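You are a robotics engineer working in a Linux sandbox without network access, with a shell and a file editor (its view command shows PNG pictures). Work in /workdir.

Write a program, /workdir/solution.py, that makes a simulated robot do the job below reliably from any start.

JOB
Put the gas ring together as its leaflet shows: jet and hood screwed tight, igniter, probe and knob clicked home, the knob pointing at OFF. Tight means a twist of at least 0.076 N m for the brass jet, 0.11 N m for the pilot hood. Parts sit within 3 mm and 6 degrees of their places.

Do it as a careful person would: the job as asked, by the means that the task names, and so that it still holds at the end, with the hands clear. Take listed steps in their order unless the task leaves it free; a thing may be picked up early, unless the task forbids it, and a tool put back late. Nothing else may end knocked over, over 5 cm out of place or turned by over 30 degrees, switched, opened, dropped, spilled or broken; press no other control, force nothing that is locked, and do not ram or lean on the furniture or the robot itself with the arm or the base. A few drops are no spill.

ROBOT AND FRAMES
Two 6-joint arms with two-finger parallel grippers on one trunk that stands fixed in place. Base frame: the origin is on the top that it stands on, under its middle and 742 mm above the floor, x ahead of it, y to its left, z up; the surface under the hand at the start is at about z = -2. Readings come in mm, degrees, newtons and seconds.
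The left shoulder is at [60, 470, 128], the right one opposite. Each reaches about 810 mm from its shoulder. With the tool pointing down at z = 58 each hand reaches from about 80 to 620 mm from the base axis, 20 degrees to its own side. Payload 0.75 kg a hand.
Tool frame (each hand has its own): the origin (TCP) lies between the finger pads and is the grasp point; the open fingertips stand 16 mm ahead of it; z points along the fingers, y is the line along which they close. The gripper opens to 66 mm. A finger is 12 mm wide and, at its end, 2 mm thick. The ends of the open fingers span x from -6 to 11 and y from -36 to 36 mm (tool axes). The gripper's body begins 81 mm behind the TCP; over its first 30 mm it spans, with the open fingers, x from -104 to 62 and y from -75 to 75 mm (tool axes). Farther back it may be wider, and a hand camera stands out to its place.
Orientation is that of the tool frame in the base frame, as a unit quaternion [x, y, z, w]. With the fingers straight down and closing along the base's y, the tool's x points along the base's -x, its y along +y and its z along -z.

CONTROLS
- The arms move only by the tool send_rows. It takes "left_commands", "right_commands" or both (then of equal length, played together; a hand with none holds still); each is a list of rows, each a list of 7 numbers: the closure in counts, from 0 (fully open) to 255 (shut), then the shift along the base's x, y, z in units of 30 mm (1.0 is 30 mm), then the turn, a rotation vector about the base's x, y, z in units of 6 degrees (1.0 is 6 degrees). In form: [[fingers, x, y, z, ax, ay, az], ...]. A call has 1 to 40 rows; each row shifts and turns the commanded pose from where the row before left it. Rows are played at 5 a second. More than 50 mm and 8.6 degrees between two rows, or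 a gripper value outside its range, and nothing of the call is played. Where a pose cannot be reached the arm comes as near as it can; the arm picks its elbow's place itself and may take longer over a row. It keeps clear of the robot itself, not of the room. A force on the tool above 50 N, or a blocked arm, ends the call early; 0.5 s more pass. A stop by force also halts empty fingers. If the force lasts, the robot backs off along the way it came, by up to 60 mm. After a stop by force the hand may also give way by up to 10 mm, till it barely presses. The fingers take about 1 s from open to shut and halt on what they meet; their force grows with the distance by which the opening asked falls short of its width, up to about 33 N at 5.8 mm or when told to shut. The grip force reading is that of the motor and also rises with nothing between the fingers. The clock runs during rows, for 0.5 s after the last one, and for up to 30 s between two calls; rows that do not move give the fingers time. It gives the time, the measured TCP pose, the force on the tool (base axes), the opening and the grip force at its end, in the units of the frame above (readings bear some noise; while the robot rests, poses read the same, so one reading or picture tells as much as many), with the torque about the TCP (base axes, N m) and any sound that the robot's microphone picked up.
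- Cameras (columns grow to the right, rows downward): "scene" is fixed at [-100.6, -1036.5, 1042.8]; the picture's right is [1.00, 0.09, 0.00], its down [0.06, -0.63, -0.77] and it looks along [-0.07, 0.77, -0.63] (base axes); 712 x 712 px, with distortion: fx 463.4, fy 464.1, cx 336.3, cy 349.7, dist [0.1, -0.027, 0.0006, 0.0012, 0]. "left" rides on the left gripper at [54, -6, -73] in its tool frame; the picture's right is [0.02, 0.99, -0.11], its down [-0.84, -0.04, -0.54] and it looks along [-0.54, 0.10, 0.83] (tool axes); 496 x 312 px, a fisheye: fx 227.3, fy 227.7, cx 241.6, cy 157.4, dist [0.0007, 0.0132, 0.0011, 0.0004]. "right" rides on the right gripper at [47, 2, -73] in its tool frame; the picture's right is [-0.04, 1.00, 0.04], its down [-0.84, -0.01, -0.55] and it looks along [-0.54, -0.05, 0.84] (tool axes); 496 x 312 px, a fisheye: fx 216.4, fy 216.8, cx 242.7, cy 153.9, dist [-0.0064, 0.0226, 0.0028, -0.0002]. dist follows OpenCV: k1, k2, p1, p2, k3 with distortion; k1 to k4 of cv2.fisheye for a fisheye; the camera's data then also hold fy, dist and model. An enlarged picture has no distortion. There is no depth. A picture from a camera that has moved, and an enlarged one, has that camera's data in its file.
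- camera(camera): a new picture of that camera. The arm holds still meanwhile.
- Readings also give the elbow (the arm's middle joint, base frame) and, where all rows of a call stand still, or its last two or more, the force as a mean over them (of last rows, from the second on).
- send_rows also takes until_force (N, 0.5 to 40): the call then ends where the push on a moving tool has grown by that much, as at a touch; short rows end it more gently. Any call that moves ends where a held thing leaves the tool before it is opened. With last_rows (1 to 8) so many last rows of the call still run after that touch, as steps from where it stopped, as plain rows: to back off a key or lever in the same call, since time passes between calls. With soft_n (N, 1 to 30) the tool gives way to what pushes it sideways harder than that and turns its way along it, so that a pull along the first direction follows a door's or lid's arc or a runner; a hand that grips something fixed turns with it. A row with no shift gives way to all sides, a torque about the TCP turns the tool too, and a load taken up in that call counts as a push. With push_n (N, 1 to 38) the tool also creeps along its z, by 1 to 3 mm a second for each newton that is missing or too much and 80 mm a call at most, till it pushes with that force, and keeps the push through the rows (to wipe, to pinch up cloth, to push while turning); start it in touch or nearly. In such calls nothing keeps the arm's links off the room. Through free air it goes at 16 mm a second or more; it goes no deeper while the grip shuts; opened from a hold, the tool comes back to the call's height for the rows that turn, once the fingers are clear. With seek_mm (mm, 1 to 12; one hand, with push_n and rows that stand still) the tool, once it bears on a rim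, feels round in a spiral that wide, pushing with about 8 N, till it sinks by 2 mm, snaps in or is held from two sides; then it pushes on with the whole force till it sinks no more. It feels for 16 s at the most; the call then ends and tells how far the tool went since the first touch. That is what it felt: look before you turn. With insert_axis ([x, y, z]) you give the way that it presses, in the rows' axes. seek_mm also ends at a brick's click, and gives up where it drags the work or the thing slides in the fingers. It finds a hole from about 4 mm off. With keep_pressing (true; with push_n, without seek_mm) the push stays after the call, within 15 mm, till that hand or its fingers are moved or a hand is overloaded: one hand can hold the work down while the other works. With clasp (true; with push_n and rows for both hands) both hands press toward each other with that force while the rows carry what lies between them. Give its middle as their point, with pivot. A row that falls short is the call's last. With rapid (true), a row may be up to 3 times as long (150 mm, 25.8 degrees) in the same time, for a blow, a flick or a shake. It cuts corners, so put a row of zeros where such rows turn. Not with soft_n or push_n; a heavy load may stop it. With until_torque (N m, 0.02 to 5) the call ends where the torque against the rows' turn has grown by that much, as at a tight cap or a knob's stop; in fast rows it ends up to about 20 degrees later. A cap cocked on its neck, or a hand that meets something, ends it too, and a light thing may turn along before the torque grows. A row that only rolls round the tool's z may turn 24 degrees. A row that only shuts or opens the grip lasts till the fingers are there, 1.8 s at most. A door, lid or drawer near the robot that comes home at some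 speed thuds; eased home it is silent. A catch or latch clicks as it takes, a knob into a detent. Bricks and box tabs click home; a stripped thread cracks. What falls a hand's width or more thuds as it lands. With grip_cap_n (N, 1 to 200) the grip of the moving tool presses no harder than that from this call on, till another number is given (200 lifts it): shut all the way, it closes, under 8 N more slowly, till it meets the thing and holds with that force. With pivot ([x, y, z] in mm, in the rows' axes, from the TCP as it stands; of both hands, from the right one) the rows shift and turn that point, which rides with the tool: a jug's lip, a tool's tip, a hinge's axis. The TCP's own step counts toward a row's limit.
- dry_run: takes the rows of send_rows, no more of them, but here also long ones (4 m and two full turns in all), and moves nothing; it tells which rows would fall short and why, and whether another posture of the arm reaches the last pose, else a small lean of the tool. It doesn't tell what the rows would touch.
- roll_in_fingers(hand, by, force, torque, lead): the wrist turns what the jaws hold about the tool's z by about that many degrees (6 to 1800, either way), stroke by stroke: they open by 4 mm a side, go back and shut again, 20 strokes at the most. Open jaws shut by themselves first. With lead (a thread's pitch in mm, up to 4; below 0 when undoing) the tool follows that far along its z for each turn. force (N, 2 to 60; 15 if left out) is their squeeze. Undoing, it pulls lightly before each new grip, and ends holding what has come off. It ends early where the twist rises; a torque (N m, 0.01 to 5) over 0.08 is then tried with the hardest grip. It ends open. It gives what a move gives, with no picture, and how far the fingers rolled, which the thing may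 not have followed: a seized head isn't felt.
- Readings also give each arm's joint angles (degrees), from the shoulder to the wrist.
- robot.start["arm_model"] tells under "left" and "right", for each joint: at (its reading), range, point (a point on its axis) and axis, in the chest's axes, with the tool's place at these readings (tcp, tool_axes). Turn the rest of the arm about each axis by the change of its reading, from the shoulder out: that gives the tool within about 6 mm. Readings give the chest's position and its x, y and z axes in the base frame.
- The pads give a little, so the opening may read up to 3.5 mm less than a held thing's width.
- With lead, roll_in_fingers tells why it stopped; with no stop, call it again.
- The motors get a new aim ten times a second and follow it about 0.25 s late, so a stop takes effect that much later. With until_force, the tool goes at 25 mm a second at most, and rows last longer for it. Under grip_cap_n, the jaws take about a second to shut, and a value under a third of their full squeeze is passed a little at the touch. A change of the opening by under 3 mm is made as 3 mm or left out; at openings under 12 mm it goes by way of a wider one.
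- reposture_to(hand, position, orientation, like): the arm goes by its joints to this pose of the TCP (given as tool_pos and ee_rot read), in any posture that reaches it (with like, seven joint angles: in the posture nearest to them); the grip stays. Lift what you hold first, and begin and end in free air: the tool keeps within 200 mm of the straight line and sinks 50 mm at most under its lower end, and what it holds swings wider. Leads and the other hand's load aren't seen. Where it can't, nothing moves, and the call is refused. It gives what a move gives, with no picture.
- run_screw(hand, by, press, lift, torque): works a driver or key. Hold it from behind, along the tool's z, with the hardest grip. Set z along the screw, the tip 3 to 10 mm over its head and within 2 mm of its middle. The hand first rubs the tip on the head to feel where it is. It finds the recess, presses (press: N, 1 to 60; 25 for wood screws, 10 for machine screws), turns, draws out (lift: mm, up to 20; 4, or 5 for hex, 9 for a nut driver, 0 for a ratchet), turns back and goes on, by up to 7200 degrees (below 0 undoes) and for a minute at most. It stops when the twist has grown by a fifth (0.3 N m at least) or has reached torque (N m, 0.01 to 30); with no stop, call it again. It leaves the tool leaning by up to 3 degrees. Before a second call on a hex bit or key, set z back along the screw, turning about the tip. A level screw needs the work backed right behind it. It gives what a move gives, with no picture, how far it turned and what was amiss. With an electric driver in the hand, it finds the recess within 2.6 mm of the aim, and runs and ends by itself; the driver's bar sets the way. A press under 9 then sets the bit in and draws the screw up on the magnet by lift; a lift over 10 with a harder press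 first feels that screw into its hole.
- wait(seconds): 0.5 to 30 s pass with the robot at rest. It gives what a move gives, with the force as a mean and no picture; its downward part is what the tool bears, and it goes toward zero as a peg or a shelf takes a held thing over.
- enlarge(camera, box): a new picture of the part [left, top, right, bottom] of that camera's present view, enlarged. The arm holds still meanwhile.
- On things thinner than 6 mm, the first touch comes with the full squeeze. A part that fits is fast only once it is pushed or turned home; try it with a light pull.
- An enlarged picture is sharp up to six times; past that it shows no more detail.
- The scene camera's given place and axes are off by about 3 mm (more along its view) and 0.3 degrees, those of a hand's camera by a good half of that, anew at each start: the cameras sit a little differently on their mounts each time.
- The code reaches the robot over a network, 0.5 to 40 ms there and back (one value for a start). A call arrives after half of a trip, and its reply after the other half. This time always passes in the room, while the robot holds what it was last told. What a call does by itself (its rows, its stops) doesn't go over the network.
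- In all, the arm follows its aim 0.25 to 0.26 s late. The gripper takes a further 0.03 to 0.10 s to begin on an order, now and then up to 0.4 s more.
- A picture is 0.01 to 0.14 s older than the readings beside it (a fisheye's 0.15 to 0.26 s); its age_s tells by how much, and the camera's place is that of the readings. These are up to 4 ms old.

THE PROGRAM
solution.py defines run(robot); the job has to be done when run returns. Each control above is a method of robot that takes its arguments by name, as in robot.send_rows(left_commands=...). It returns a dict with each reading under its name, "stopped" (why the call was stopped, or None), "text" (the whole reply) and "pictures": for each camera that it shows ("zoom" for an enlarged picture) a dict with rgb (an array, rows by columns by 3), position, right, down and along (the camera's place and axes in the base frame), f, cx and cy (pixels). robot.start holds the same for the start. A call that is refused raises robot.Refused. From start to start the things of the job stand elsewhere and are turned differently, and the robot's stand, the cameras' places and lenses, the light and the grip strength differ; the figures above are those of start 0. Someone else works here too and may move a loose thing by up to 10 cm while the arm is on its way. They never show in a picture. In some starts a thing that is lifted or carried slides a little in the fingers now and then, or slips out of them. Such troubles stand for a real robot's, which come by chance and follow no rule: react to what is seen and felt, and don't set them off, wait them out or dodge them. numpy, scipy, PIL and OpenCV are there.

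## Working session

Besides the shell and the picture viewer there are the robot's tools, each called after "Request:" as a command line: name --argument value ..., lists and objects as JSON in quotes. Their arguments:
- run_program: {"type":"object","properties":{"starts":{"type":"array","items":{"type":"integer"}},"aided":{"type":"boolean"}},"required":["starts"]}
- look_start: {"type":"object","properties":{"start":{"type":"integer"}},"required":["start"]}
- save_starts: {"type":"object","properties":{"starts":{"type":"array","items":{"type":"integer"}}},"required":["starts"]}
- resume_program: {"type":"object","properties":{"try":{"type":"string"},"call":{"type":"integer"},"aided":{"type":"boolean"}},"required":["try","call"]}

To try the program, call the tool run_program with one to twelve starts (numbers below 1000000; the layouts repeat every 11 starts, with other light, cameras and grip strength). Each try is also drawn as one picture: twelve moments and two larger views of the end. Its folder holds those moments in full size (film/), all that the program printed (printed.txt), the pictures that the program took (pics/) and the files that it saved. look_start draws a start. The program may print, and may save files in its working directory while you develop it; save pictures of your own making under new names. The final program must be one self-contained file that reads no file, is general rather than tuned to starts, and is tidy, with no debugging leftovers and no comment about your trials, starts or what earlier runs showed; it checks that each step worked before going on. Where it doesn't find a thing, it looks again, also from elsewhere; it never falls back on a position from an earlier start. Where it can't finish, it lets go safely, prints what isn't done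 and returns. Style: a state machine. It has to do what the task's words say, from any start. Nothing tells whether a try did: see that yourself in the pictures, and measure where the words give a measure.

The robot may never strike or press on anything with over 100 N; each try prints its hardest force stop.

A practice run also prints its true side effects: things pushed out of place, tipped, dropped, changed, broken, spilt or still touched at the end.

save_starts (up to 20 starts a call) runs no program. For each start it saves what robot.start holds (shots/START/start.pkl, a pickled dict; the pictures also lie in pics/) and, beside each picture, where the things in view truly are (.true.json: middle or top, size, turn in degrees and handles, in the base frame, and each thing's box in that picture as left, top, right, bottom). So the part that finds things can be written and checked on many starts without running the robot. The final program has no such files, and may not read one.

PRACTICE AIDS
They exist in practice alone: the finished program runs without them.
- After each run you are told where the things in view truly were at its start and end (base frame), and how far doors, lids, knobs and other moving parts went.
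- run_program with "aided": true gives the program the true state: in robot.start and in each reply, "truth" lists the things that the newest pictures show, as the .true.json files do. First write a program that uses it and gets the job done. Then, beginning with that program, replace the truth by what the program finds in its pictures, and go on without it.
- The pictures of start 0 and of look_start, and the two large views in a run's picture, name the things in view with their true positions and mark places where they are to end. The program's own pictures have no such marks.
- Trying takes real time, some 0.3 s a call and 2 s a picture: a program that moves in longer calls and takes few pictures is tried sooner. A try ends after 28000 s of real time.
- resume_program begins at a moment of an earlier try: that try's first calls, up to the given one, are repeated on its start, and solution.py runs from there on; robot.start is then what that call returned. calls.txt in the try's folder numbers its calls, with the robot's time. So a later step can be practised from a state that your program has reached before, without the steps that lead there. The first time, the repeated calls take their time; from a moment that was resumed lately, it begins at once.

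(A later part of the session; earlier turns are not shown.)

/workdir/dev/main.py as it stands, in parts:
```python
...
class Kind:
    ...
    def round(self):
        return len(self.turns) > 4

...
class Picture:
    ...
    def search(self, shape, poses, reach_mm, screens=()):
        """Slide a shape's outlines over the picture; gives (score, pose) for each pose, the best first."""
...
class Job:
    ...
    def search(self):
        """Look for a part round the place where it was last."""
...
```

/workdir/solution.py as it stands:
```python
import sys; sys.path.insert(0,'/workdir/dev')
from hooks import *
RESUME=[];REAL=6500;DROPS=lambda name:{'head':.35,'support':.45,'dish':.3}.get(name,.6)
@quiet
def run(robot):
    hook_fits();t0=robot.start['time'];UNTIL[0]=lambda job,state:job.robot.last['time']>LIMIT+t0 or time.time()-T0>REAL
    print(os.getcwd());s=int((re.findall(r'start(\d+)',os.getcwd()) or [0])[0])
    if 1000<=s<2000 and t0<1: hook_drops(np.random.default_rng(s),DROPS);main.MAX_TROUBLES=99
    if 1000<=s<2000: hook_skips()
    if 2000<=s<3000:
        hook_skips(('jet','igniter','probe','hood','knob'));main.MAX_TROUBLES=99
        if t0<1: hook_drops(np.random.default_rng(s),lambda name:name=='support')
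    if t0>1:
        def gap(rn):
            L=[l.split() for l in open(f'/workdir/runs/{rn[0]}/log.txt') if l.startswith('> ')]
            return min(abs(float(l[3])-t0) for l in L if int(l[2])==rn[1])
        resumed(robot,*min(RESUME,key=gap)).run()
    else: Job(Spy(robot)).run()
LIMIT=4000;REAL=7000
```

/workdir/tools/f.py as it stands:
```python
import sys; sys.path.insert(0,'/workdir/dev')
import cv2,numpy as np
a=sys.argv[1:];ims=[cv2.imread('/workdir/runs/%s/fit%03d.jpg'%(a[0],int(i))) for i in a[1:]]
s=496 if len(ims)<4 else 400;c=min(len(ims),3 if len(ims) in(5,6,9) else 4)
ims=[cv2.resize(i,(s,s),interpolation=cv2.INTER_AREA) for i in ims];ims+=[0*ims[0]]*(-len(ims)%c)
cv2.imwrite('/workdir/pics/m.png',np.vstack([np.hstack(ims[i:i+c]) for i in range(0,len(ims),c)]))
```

View /workdir/pics/m.png

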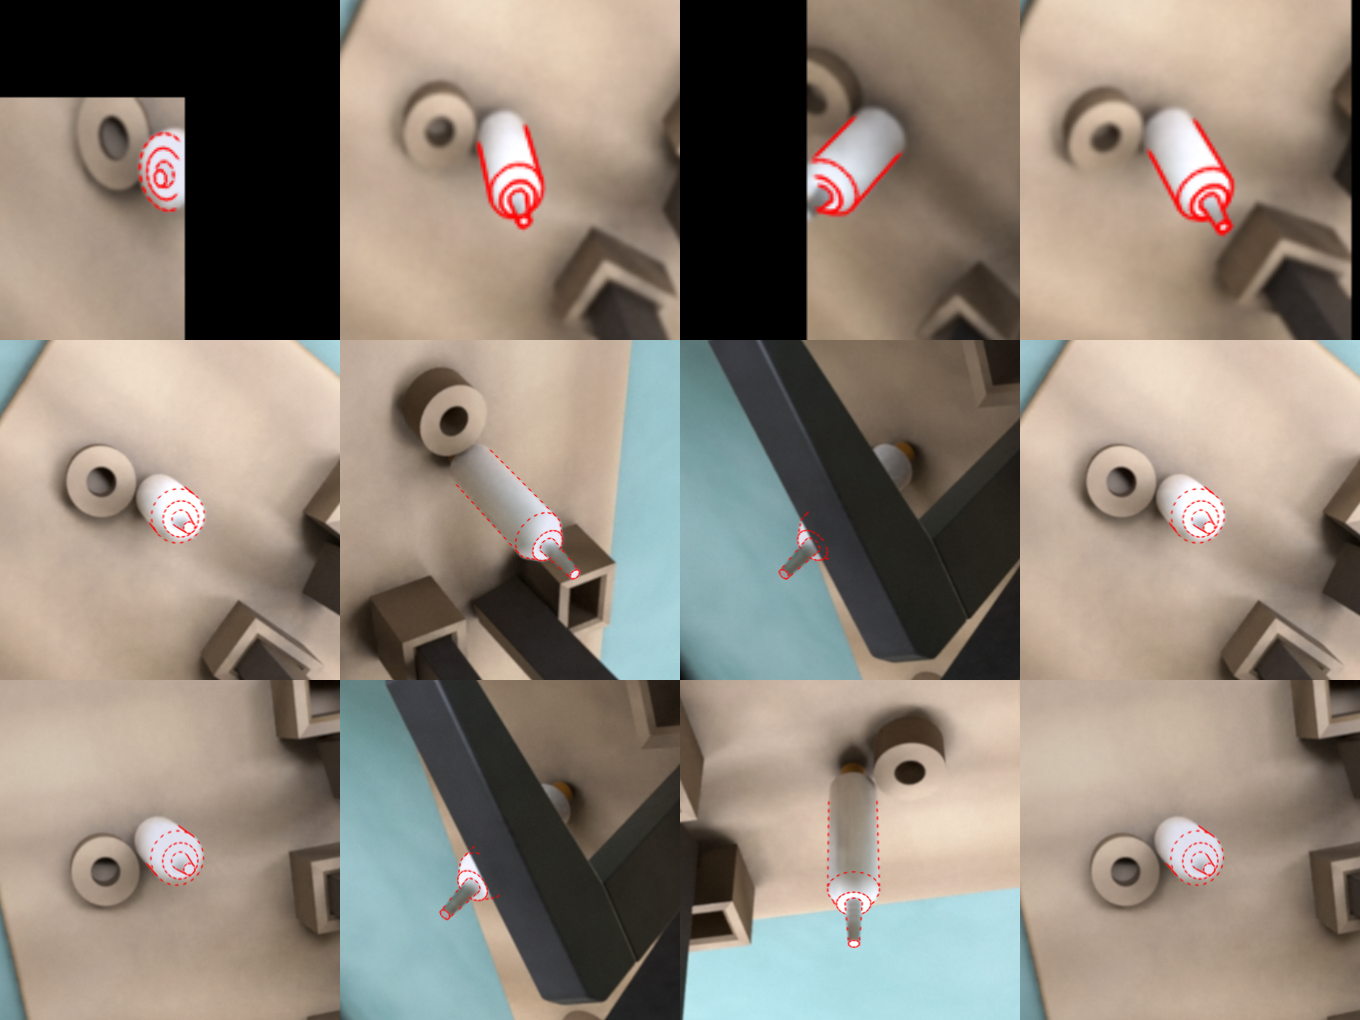

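```bash
cd /workdir; grep -n -A12 "review support 0.48" runs/03[89]*/log.txt runs/042*/log.txt | grep -v "review [^s]" | cut -c1-150 | head; cat > tools/sc.py <<'E'
import sys,re,collections,numpy as np
D=collections.defaultdict(list)
for f in sys.argv[1:]:
    name=None
    for l in open(f):
        l=re.sub(r'#\d+','',l);w=l.split()
        if not w: continue
        if w[0]=='PLAN': name=w[1]
        if w[0]=='>': st=w[1]
        if w[0] in('part','held','base'): D[w[0]+('/check' if st=='check' and w[0]=='part' else ''),name].append(float(w[1]))
        if w[0]=='body' and w[1]!='again': D['body',name].append(float(w[1]))
        if w[0]=='found' and name is None: D['found',w[1]].append(float(w[2]))
for k in sorted(D): v=np.sort(D[k]);print(k,len(v),'med',np.median(v).round(2),v[:7])
E
python3 tools/sc.py runs/03[89]*/log.txt runs/042*/log.txt
```

```text
runs/039_start58/log.txt:31:   review support 0.48 [0.7  0.64 0.69]
runs/039_start58/log.txt-41-> examine 185 224.5 1112
runs/039_start58/log.txt-42-> plan 185 224.5 1112
runs/039_start58/log.txt-43-PLAN jet 0 cost 0.4 L to 0 True lean 1 [176.19 -28.08  -5.43] [217.4  145.59  42.81]
--
runs/039_start59/log.txt:39:   review support 0.48 [0.64 0.69 0.71]
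runs/039_start59/log.txt-49-> examine 184 229.6 1079
--
runs/042_start70/log.txt:72:   review support 0.48 [0.39 0.15 0.4 ]
runs/042_start70/log.txt-73-> take_stock 307 334.7 1071
('base', 'collar') 65 med 0.76 [0.71 0.71 0.72 0.72 0.73 0.73 0.73]
('base', 'cross') 62 med 0.59 [0.43 0.43 0.45 0.46 0.47 0.47 0.48]
('base', 'dish') 62 med 0.74 [0.62 0.63 0.64 0.66 0.68 0.68 0.68]
('base', 'head') 246 med 0.58 [0.45 0.47 0.47 0.47 0.48 0.48 0.49]
('base', 'hood') 158 med 0.59 [0.52 0.53 0.53 0.53 0.53 0.53 0.53]
('base', 'igniter') 62 med 0.76 [0.69 0.71 0.72 0.72 0.72 0.72 0.73]
('base', 'jet') 62 med 0.76 [0.71 0.72 0.72 0.72 0.72 0.72 0.72]
('base', 'knob') 80 med 0.73 [0.6  0.63 0.64 0.65 0.65 0.66 0.66]
('base', 'probe') 63 med 0.77 [0.72 0.72 0.73 0.73 0.73 0.73 0.74]
('base', 'support') 303 med 0.72 [0.48 0.57 0.57 0.57 0.58 0.59 0.59]
('body', 'collar') 65 med 0.71 [0.51 0.56 0.57 0.59 0.6  0.6  0.63]
('body', 'cross') 62 med 0.69 [0.59 0.59 0.61 0.62 0.62 0.62 0.63]
('body', 'dish') 62 med 0.65 [0.51 0.54 0.57 0.58 0.58 0.59 0.59]
('body', 'head') 246 med 0.64 [0.5  0.51 0.52 0.54 0.55 0.55 0.55]
('body', 'hood') 158 med 0.58 [0.43 0.45 0.48 0.48 0.48 0.49 0.49]
('body', 'igniter') 62 med 0.76 [0.68 0.71 0.72 0.72 0.73 0.73 0.73]
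('body', 'jet') 66 med 0.76 [0.11 0.11 0.12 0.12 0.71 0.72 0.72]
('body', 'knob') 80 med 0.66 [0.45 0.53 0.55 0.57 0.58 0.6  0.6 ]
('body', 'probe') 63 med 0.74 [0.67 0.68 0.68 0.69 0.69 0.7  0.71]
('body', 'support') 304 med 0.67 [0.34 0.46 0.52 0.52 0.53 0.54 0.54]
('found', 'collar') 32 med 0.68 [0.58 0.6  0.61 0.61 0.62 0.62 0.63]
('found', 'cross') 32 med 0.61 [0.56 0.57 0.58 0.58 0.58 0.59 0.59]
('found', 'dish') 32 med 0.73 [0.49 0.55 0.61 0.61 0.66 0.66 0.67]
('found', 'head') 128 med 0.65 [0.52 0.55 0.56 0.58 0.58 0.58 0.58]
('found', 'hood') 32 med 0.66 [0.57 0.61 0.62 0.62 0.63 0.64 0.64]
('found', 'igniter') 33 med 0.65 [0.47 0.6  0.6  0.6  0.61 0.62 0.62]
('found', 'jet') 32 med 0.68 [0.56 0.61 0.63 0.63 0.63 0.64 0.64]
('found', 'knob') 32 med 0.78 [0.75 0.77 0.77 0.77 0.77 0.77 0.77]
('found', 'probe') 32 med 0.72 [0.68 0.68 0.68 0.69 0.69 0.69 0.69]
('found', 'support') 130 med 0.63 [0.48 0.48 0.48 0.49 0.54 0.54 0.55]
('held', 'collar') 99 med 0.73 [0.58 0.59 0.6  0.62 0.62 0.64 0.64]
('held', 'cross') 94 med 0.61 [0.54 0.55 0.55 0.55 0.55 0.55 0.56]
('held', 'dish') 221 med 0.71 [0.32 0.33 0.46 0.47 0.47 0.48 0.48]
('held', 'head') 380 med 0.71 [0.44 0.45 0.57 0.57 0.57 0.58 0.62]
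('held', 'hood') 212 med 0.7 [0.59 0.6  0.61 0.61 0.62 0.63 0.63]
('held', 'igniter') 161 med 0.63 [0.49 0.52 0.54 0.54 0.55 0.56 0.56]
('held', 'jet') 207 med 0.74 [0.67 0.68 0.68 0.68 0.69 0.69 0.69]
('held', 'knob') 116 med 0.75 [0.56 0.66 0.67 0.68 0.68 0.69 0.69]
('held', 'probe') 158 med 0.7 [0.61 0.61 0.62 0.62 0.63 0.63 0.64]
('held', 'support') 783 med 0.73 [0.41 0.54 0.55 0.57 0.58 0.59 0.6 ]
('part', 'collar') 62 med 0.74 [0.61 0.64 0.64 0.65 0.65 0.66 0.66]
('part', 'cross') 64 med 0.58 [0.51 0.52 0.54 0.55 0.55 0.55 0.55]
('part', 'dish') 64 med 0.76 [0.48 0.55 0.55 0.62 0.66 0.67 0.68]
('part', 'head') 294 med 0.7 [0.   0.   0.   0.55 0.56 0.56 0.56]
('part', 'hood') 284 med 0.7 [0.   0.24 0.53 0.55 0.55 0.56 0.57]
('part', 'igniter') 98 med 0.65 [0.42 0.45 0.56 0.57 0.57 0.58 0.59]
('part', 'jet') 276 med 0.7 [0.   0.   0.52 0.55 0.58 0.6  0.6 ]
('part', 'knob') 85 med 0.77 [0.64 0.73 0.74 0.74 0.74 0.74 0.74]
('part', 'probe') 98 med 0.7 [0.62 0.63 0.64 0.65 0.65 0.65 0.65]
('part', 'support') 382 med 0.72 [0.33 0.38 0.39 0.43 0.43 0.44 0.44]
('part/check', 'collar') 31 med 0.77 [0.67 0.68 0.69 0.69 0.7  0.73 0.74]
('part/check', 'cross') 31 med 0.59 [0.56 0.56 0.56 0.57 0.57 0.57 0.57]
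('part/check', 'dish') 31 med 0.79 [0.75 0.75 0.76 0.77 0.77 0.77 0.77]
('part/check', 'head') 123 med 0.71 [0.59 0.61 0.62 0.63 0.63 0.65 0.65]
('part/check', 'hood') 30 med 0.68 [0.63 0.63 0.65 0.66 0.66 0.66 0.66]
('part/check', 'igniter') 31 med 0.61 [0.49 0.54 0.54 0.54 0.55 0.58 0.58]
('part/check', 'jet') 31 med 0.65 [0.55 0.58 0.58 0.59 0.59 0.62 0.62]
('part/check', 'knob') 27 med 0.74 [0.7  0.71 0.71 0.72 0.72 0.72 0.73]
('part/check', 'probe') 31 med 0.67 [0.62 0.63 0.63 0.64 0.65 0.65 0.66]
('part/check', 'support') 118 med 0.68 [0.31 0.47 0.52 0.52 0.53 0.54 0.57]
```

```bash
cd /workdir; ls runs/042_start73/*.pkl | wc -l; show(){ echo "== $1"; grep -v review runs/042_start$1/log.txt | grep -B$3 -A$4 "$2" | cut -c1-170 | tr -s ' '; }; show 70 "^> search 1323" 6 8; show 67 "^> search 1626" 5 7; show 64 "^inspect:" 9 16; show 73 "^> search 1566" 26 0;  grep -v review runs/042_start73/log.txt | grep -A70 "^> search 1566" | grep "found\|^> sur\|^> take_\|PLAN\|sight" | cut -c1-150 | tr -s ' '; grep "found supp" runs/042_start70/log.txt | head -6
```

```text
224
== 70
 CHECK hood [0.15 0.32 0.71 0. ] [-1.28 1.42] [-0.72 -0.26 -0.63 -0.02]
> plan 1315 1346.3 2330
PLAN support 14 cost 6.7 R to 11 False lean 11 [ 398.06 -137.72 2.74] [175.8 73.75 27.48]
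> approach 1315 1346.3 2348
#142 part 0.43 1.0 [ 3.03 -0.42 0.31 0.55 -1.52 -0.62]
#143 part 0.39 1.0 [ 0.71 1.81 0.46 1.41 -0.33 -0.43]
> search 1323 1369.9 2361
> take_stock 1346 1389.2 2378
 found support 0.65 [ 417.81 -123.59 46.59] [0.02 0.01 1. ] False
> examine 1346 1389.2 2407
> plan 1346 1389.2 2407
PLAN support 14 cost 6.9 R to 11 False lean 10 [ 314.2 -128.58 4.14] [175.8 73.75 27.48]
> approach 1346 1389.2 2424
#144 part 0.74 1.0 [-3.32 3.64 -0.75 2.88 -1.5 0.09]
#145 part 0.76 1.0 [ 0.52 -0.48 0.38 -0.26 0.32 0.31]
== 67
> plan 1619 1638.0 2497
PLAN support 14 cost 12.1 L to 14 True lean 32 [482.5 -26.49 0.49] [169.37 160.16 25.46]
> approach 1619 1638.0 2500
#203 part 0.48 0.36 [-3.51 -4.05 0.17 1.81 -0.54 -4.74]
#204 part 0.38 0.29 [ 5.18 -0.03 4.03 1.17 0.76 -1.96]
> search 1626 1650.9 2509
> take_stock 1648 1669.8 2526
 found support 0.61 [464.92 -3.25 45.08] [ 0.04 -0.03 1. ] False
> examine 1648 1669.8 2545
> plan 1648 1669.8 2545
PLAN support 14 cost 11.3 L to 14 True lean 32 [463.01 -26.67 0.33] [169.37 160.16 25.46]
> approach 1648 1669.8 2549
#205 part 0.63 1.0 [-2.18 1.62 1.41 0.37 1.13 0.87]
== 64
> inspect 1623 1691.8 2586
#190#191#192 sight 9 [0.7 0.76 0.69] [144, 139, 138] [ 0.01 0.17 -0. 0.07 -0.1 0. ]
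#193#194#195 sight 6 [0.79 0.76 0.76] [143, 139, 134] [-0.09 0.29 -0.6 0.04 -0.05 -0. ]
#196#197#198 sight 8 [0.77 0.75 0.7 ] [145, 139, 134] [-0.15 -0.07 0.25 0.06 0.12 0. ]
#199#200#201 sight 7 [0.73 0.72 0.73] [144, 139, 137] [ 0.18 0.15 -0.13 0.04 -0.04 0. ]
#202#203 sight 14 [0.76 0.74] [57, 88] [ 0.49 -0.25 -0.25 -0.24 -2.78 -0.26]
#204#205 sight 13 [0.54 0.73] [79, 83] [-0.5 -0.28 -0.41 0.47 -0.56 -0.54]
#206#207#208 sight 12 [0.75 0.77 0.73] [80, 84, 79] [ 0.25 0.05 0.54 0.43 -2.5 0.22]
#209 sight 11 [0.63] [68] [-0.18 0.6 5.96 0.69 1.21 0.31]
inspect: a support is not in its seat
> plan 1646 1709.1 2625
PLAN support 11 cost 0.0 L to 11 True lean 0 [205.51 83.36 28.48] [205.51 83.36 28.48]
> approach 1646 1709.1 2625
#210 part 0.71 1.0 [ 0.94 0.08 -0.25 0.3 -2.48 -0.33]
#211 part 0.72 1.0 [ 0.61 -0.15 1.54 -0.03 0.02 -0.31]
> take 1653 1727.4 2636
 at part -0.6 [-1.41 0.25 0.63 -0.07 -0.21 0.14] [0.1 0.5 2.1]
#212 held 0.63 9.0 [-0.7 -0.11 0.34 0.24 -1.37 0.36]
> lift 1664 1735.5 2650
 socket [0.86 0.28] [ 0.5 -1. -6.2]
#213 held 0.61 9.0 [-0.11 0.07 0.82 -0.19 0.95 -0.22]
> carry 1682 1749.8 2677
#214 held 0.75 9.0 [ 0.09 -0.05 -0.08 0.08 0.07 0.05]
> seat 1686 1758.9 2690
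#215 held 0.74 9.0 [-0.13 0.01 0.11 -0.04 -0.07 -0.07]
#216 body 0.77 [ 0.76 -0.29 -0.49 -0.01 0.01 0.07]
== 73
#166 part 0.68 1.0 [-0.89 -0.25 -0.19 -0.22 -0.1 0.06]
#167 part 0.75 1.0 [-2.33 -0.07 -0.37 0.05 1.4 -0.02]
> take 1484 1505.3 2208
 at part -0.4 [-2.26 -0.84 0.4 0.35 -0.05 0.08] [-2.6 -3. 2.6]
#168 held 0.77 9.0 [ 0.18 -0.2 0.96 -0.07 1.13 -0.11]
> lift 1494 1512.7 2216
 socket [0.63 0.57] [ 0.4 1.3 -7.6]
#169 held 0.74 9.0 [-0.26 0.11 0. 0.06 -0.37 -0.03]
> carry 1510 1524.5 2233
#170 held 0.74 9.0 [ 0.61 -0. -1.25 -0.14 -1.31 0.11]
> seat 1514 1535.1 2243
#171 held 0.71 9.0 [-2.53 0.63 19.26 0.58 13.81 -0.53]
#172 body 0.64 [-0.55 0.51 0.75 0.04 -0.01 -0.21]
 base 0.76 [-0.15 -0.31 -0.01 0. 0. 0.16]
 entry [-0.16 0.35 16.95 0.03 0.13 0.01] [11.1 19. 0.5]
 stuck [-1.12 -1.06 -9.65] [-3.9 -7.3 -2.1]
 stuck [ 0.53 -2.22 -6.42] [ 5.3 9.2 15.3]
 down [ 3.83 0.77 -7.66 -0. -0.52 -0.11] [2.2 3.9 2. ] 2
#173 held 0.71 9.0 [-1.49 0.43 0.37 0.21 -4.28 -0.08]
 SEAT support [ 9.63 -9.99 4.75 0.01]
> fasten 1555 1570.6 2299
> release 1555 1570.6 2299
> check 1563 1578.4 2304
#174 body 0.55 [ 0.76 0.52 -1.06 -0.04 0.09 -0.07]
 base 0.64 [-0.49 -0.81 0.15 0.02 -0.05 0.07]
#175 part 0.31 0.93 [ 0.12 0.02 1.1 -0.49 -0.91 -0.99]
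> search 1566 1579.4 2307
> take_stock 1590 1604.6 2326
#176#177#178 sight 11 [0.29 0.29 0.2 ] [69, 90, 80] [-0.11 0.36 0.93 -0.58 -1.86 -2.69]
#179 sight 14 [0.13] [78] [-0.02 -0.42 -0.31 0.83 -1.54 4.21]
 found support 1.27 [323.12 96.28 4.82] [ 0.75 -0.27 0.61] True
> take_stock 1613 1650.0 2442
#195#196#197 sight 11 [0.29 0.29 0.2 ] [69, 90, 80] [-0.11 0.36 0.93 -0.58 -1.86 -2.69]
#198 sight 14 [0.13] [78] [-0.02 -0.42 -0.31 0.83 -1.54 4.21]
 found support 1.28 [ 376.39 -107.57 70.9 ] [0.63 0.03 0.78] True
> take_stock 1636 1705.5 2559
#214#215#216 sight 11 [0.29 0.29 0.2 ] [69, 90, 80] [-0.11 0.36 0.93 -0.58 -1.86 -2.69]
#217 sight 14 [0.13] [78] [-0.02 -0.42 -0.31 0.83 -1.54 4.21]
 found support 1.36 [309.27 84.5 77.34] [-0.15 0.1 -0.98] True
 found support 0.73 [295.08 99.92 35.18] [0.83 0.05 0.55] False
PLAN support 11 cost 9.6 R to 11 True lean 38 [ 388.82 -163.82 3.63] [289.92 99.33 27.87]
PLAN support 11 cost 9.9 R to 11 True lean 44 [ 387.69 -167.76 7.31] [289.92 99.33 27.87]
> take_stock 1807 1921.7 2880
 found support 1.38 [171.08 -71.37 5.53] [ 0.87 -0.01 0.49] True
   found support 0.59 [ 372.04 -112.25   45.9 ] [ 0.04 -0.    1.  ] False
   found support 0.56 [ 320.87 -107.8    48.91] [ 0.01 -0.04  1.  ] False
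   found support 0.63 [277.06 -93.45  46.07] [ 0.03 -0.    1.  ] False
   found support 0.48 [543.55 -14.5   47.75] [-0.04 -0.01  1.  ] False
   found support 1.59 [ 419.4  -118.81   52.95] [0.05 0.   1.  ] True
   found support 0.58 [ 410.81 -119.02   47.11] [-0.01 -0.19  0.98] False
```

```bash
cd /workdir; python3 tools/f.py 042_start73 159 161 163 165 170 171 173 175; grep -v review runs/042_start73/log.txt | grep -B32 "^#166" | cut -c1-150 | tr -s ' '; cat > tools/se.py <<'E'
import sys,re,collections,numpy as np
D=collections.defaultdict(list)
for f in sys.argv[1:]:
    L=open(f).readlines()
    for l,n in zip(L,L[1:]):
        m=re.search(r'SEAT (\w+) \[(.*)\]',l)
        if m: D[m[1],n.startswith('> fasten') or n.startswith('> release')].append(list(map(float,m[2].split())))
for k in sorted(D): v=np.sort(D[k],0);print(k,len(v),'aside',v[-4:,0],'high',v[:3,1],v[-3:,1],'tilt',v[-3:,2])
E
python3 tools/se.py runs/03[89]*/log.txt runs/04[02]*/log.txt
```

```text
#155 part 0.64 1.0 [-0.05 0.38 0.81 -0.4 0.97 0.93]
#156 part 0.61 1.0 [-0.14 0.23 0.46 -0.24 0.82 0.58]
> take 1411 1416.7 2076
 at part 0.4 [ 0.59 0.09 -0.42 0.06 -0.06 0.1 ] [ 0.8 -1. 4. ]
#157 held 0.72 9.0 [-4.12 0.27 1.2 -0.87 3.98 0.35]
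> lift 1421 1423.9 2086
 socket [0.79 0.26] [ 0.2 1.8 -6.9]
#158 held 0.75 9.0 [ 0.56 -0.13 -0.33 0.26 -0.1 0.21]
> carry 1438 1436.8 2117
#159 held 0.66 9.0 [ 0.79 -0.24 -0.93 0.05 0.68 -0.54]
> seat 1443 1453.9 2139
#160 held 0.75 9.0 [-0.77 0.08 0.54 0.21 -0.35 0.42]
#161 body 0.71 [ 0.92 -0.12 -0.42 -0.02 -0.02 0.24]
 base 0.71 [ 0.05 0.06 -0.03 -0.02 -0.02 0.04]
 entry [-0.29 -0.04 19.1 0.28 -0.06 -0.08] [ 0.3 -0.4 2.5]
 down [-0.23 -0.72 1.39 -0.09 -0.04 -0.2 ] [ 0.8 0.4 17.1] 2
#162 held 0.68 9.0 [ 0.56 0.07 -0.41 0.49 0.37 0.12]
 SEAT support [ 0.89 1.73 0.47 -0.36]
> fasten 1463 1471.3 2172
> release 1463 1471.3 2172
> check 1469 1478.6 2181
#163 body 0.67 [ 0.22 -0.12 -0.23 -0.02 -0.02 -0.13]
 base 0.75 [-0.02 -0.2 -0.03 -0.03 -0.03 -0.08]
#164 part 0.7 0.86 [ 0.19 -0.6 1.26 -0.25 -3.13 0.75]
 CHECK support [0.63 1.26 3.14 0.75] [-1.29 1.21] [ 0.07 -0.17 -0.25 -0.4 ]
> plan 1472 1479.6 2183
PLAN support 11 cost 8.8 R to 11 True lean 50 [ 341.95 -158.47 1.57] [290.05 98.96 28.05]
> approach 1472 1479.6 2190
#165 part 0.69 1.0 [ 8.49 -1.58 5.04 0.11 -3.97 -0.3 ]
> plan 1477 1497.2 2199
PLAN support 11 cost 8.3 R to 11 True lean 36 [ 340.13 -166.87 6.68] [290.05 98.96 28.05]
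> approach 1477 1497.2 2202
#166 part 0.68 1.0 [-0.89 -0.25 -0.19 -0.22 -0.1 0.06]
('collar', False) 3 aside [1.07 1.59 3.62] high [ 7.21  9.73 41.79] [ 7.21  9.73 41.79] tilt [ 0.25  0.85 11.47]
('collar', True) 41 aside [0.73 0.95 1.05 2.42] high [-0.07  0.07  0.1 ] [0.9  0.91 2.04] tilt [0.37 0.39 0.6 ]
('cross', True) 41 aside [1.01 1.04 1.15 1.19] high [-0.63 -0.54 -0.46] [0.45 0.52 0.68] tilt [0.61 0.81 1.02]
('dish', True) 41 aside [1.29 1.42 1.44 4.25] high [-2.16 -1.56 -1.34] [1.06 1.54 1.6 ] tilt [1.   3.77 4.76]
('head', True) 163 aside [1.95 1.96 2.05 2.18] high [-0.76 -0.75 -0.65] [0.37 0.39 0.74] tilt [1.34 1.45 1.74]
('hood', False) 1 aside [3.98] high [7.74] [7.74] tilt [0.66]
('hood', True) 30 aside [1.   1.14 1.14 1.54] high [1.66 1.69 1.97] [3.56 3.6  3.65] tilt [0.6  0.65 0.66]
('igniter', True) 31 aside [1.48 1.5  3.09 7.52] high [0.12 0.47 0.51] [1.89 1.93 2.01] tilt [1.81 1.89 8.14]
('jet', True) 31 aside [0.58 0.65 1.41 1.53] high [2.66 2.76 2.77] [4.18 4.38 4.47] tilt [1.36 1.38 1.42]
('knob', True) 27 aside [0.88 1.15 1.87 2.42] high [-0.05  0.72  0.8 ] [2.17 2.2  6.77] tilt [ 0.99  3.04 11.61]
('probe', False) 1 aside [0.47] high [4.75] [4.75] tilt [3.54]
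('probe', True) 31 aside [0.55 0.64 0.81 1.02] high [-0.13  0.2   0.24] [4.26 4.27 4.41] tilt [4.72 4.74 9.17]
('support', False) 13 aside [ 7.23  8.49  8.66 15.52] high [13.54 17.69 17.75] [18.85 18.88 27.56] tilt [ 7.47  9.31 11.16]
('support', True) 225 aside [4.31 4.45 4.89 9.63] high [-9.99 -9.08 -1.98] [3.08 3.23 3.56] tilt [3.29 4.37 4.75]
```

View /workdir/pics/m.png

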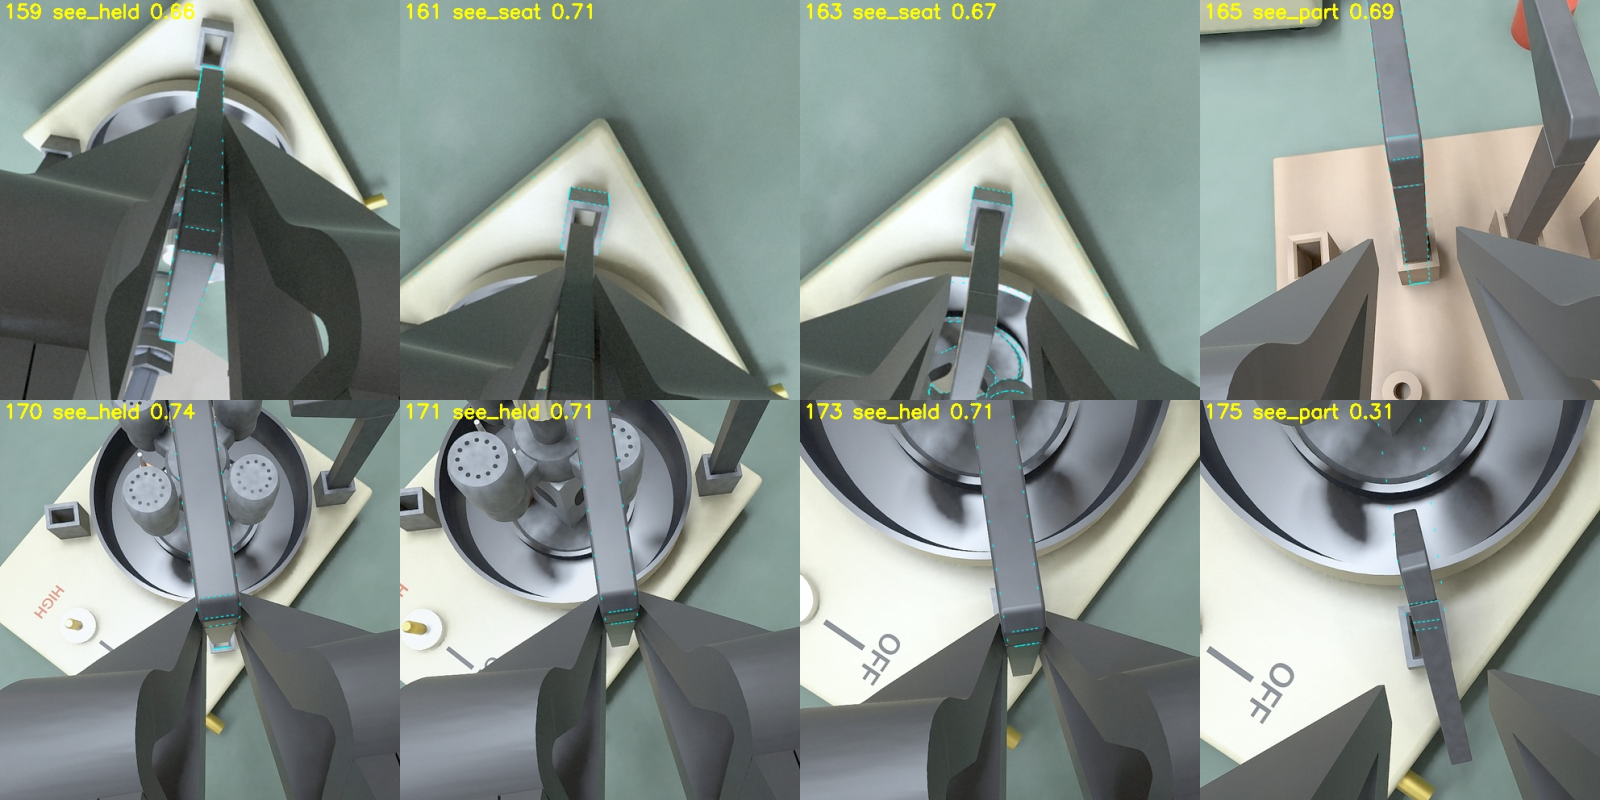

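```bash
cd /workdir; ls; wc -l src/*.py; cat tools/build.py; cat tools/ed.py
```

```text
dev
pics
runs
shots
solution.py
src
start0
tools
   124 src/a_geom.py
   396 src/b_models.py
   404 src/c_vision.py
   223 src/d_arm.py
   187 src/e_plan.py
   287 src/f_scene.py
   103 src/g_route.py
   656 src/h_job.py
  2380 total
import glob,sys
src='\n\n\n'.join(open(f).read().strip('\n') for f in sorted(glob.glob('/workdir/src/[a-z]_*.py')))+'\n'
open('/workdir/dev/main.py','w').write(src)
if 'final' in sys.argv:
    src=''.join(l for l in src.splitlines(True) if '#DBG' not in l);open('/workdir/solution.py','w').write(src)
compile(src,'main','exec');print(src.count('\n'),'lines')
def sub(p,*pairs):
    p='/workdir/'+p;s=open(p).read()
    for a,b in zip(pairs[::2],pairs[1::2]):
        assert s.count(a)==1,(s.count(a),a)
        s=s.replace(a,b)
    open(p,'w').write(s)
def between(p,a,b,new):
    p='/workdir/'+p;s=open(p).read();i=s.index(a);j=s.index(b,i+1) if b else len(s)
    open(p,'w').write(s[:i]+new+s[j:])
```

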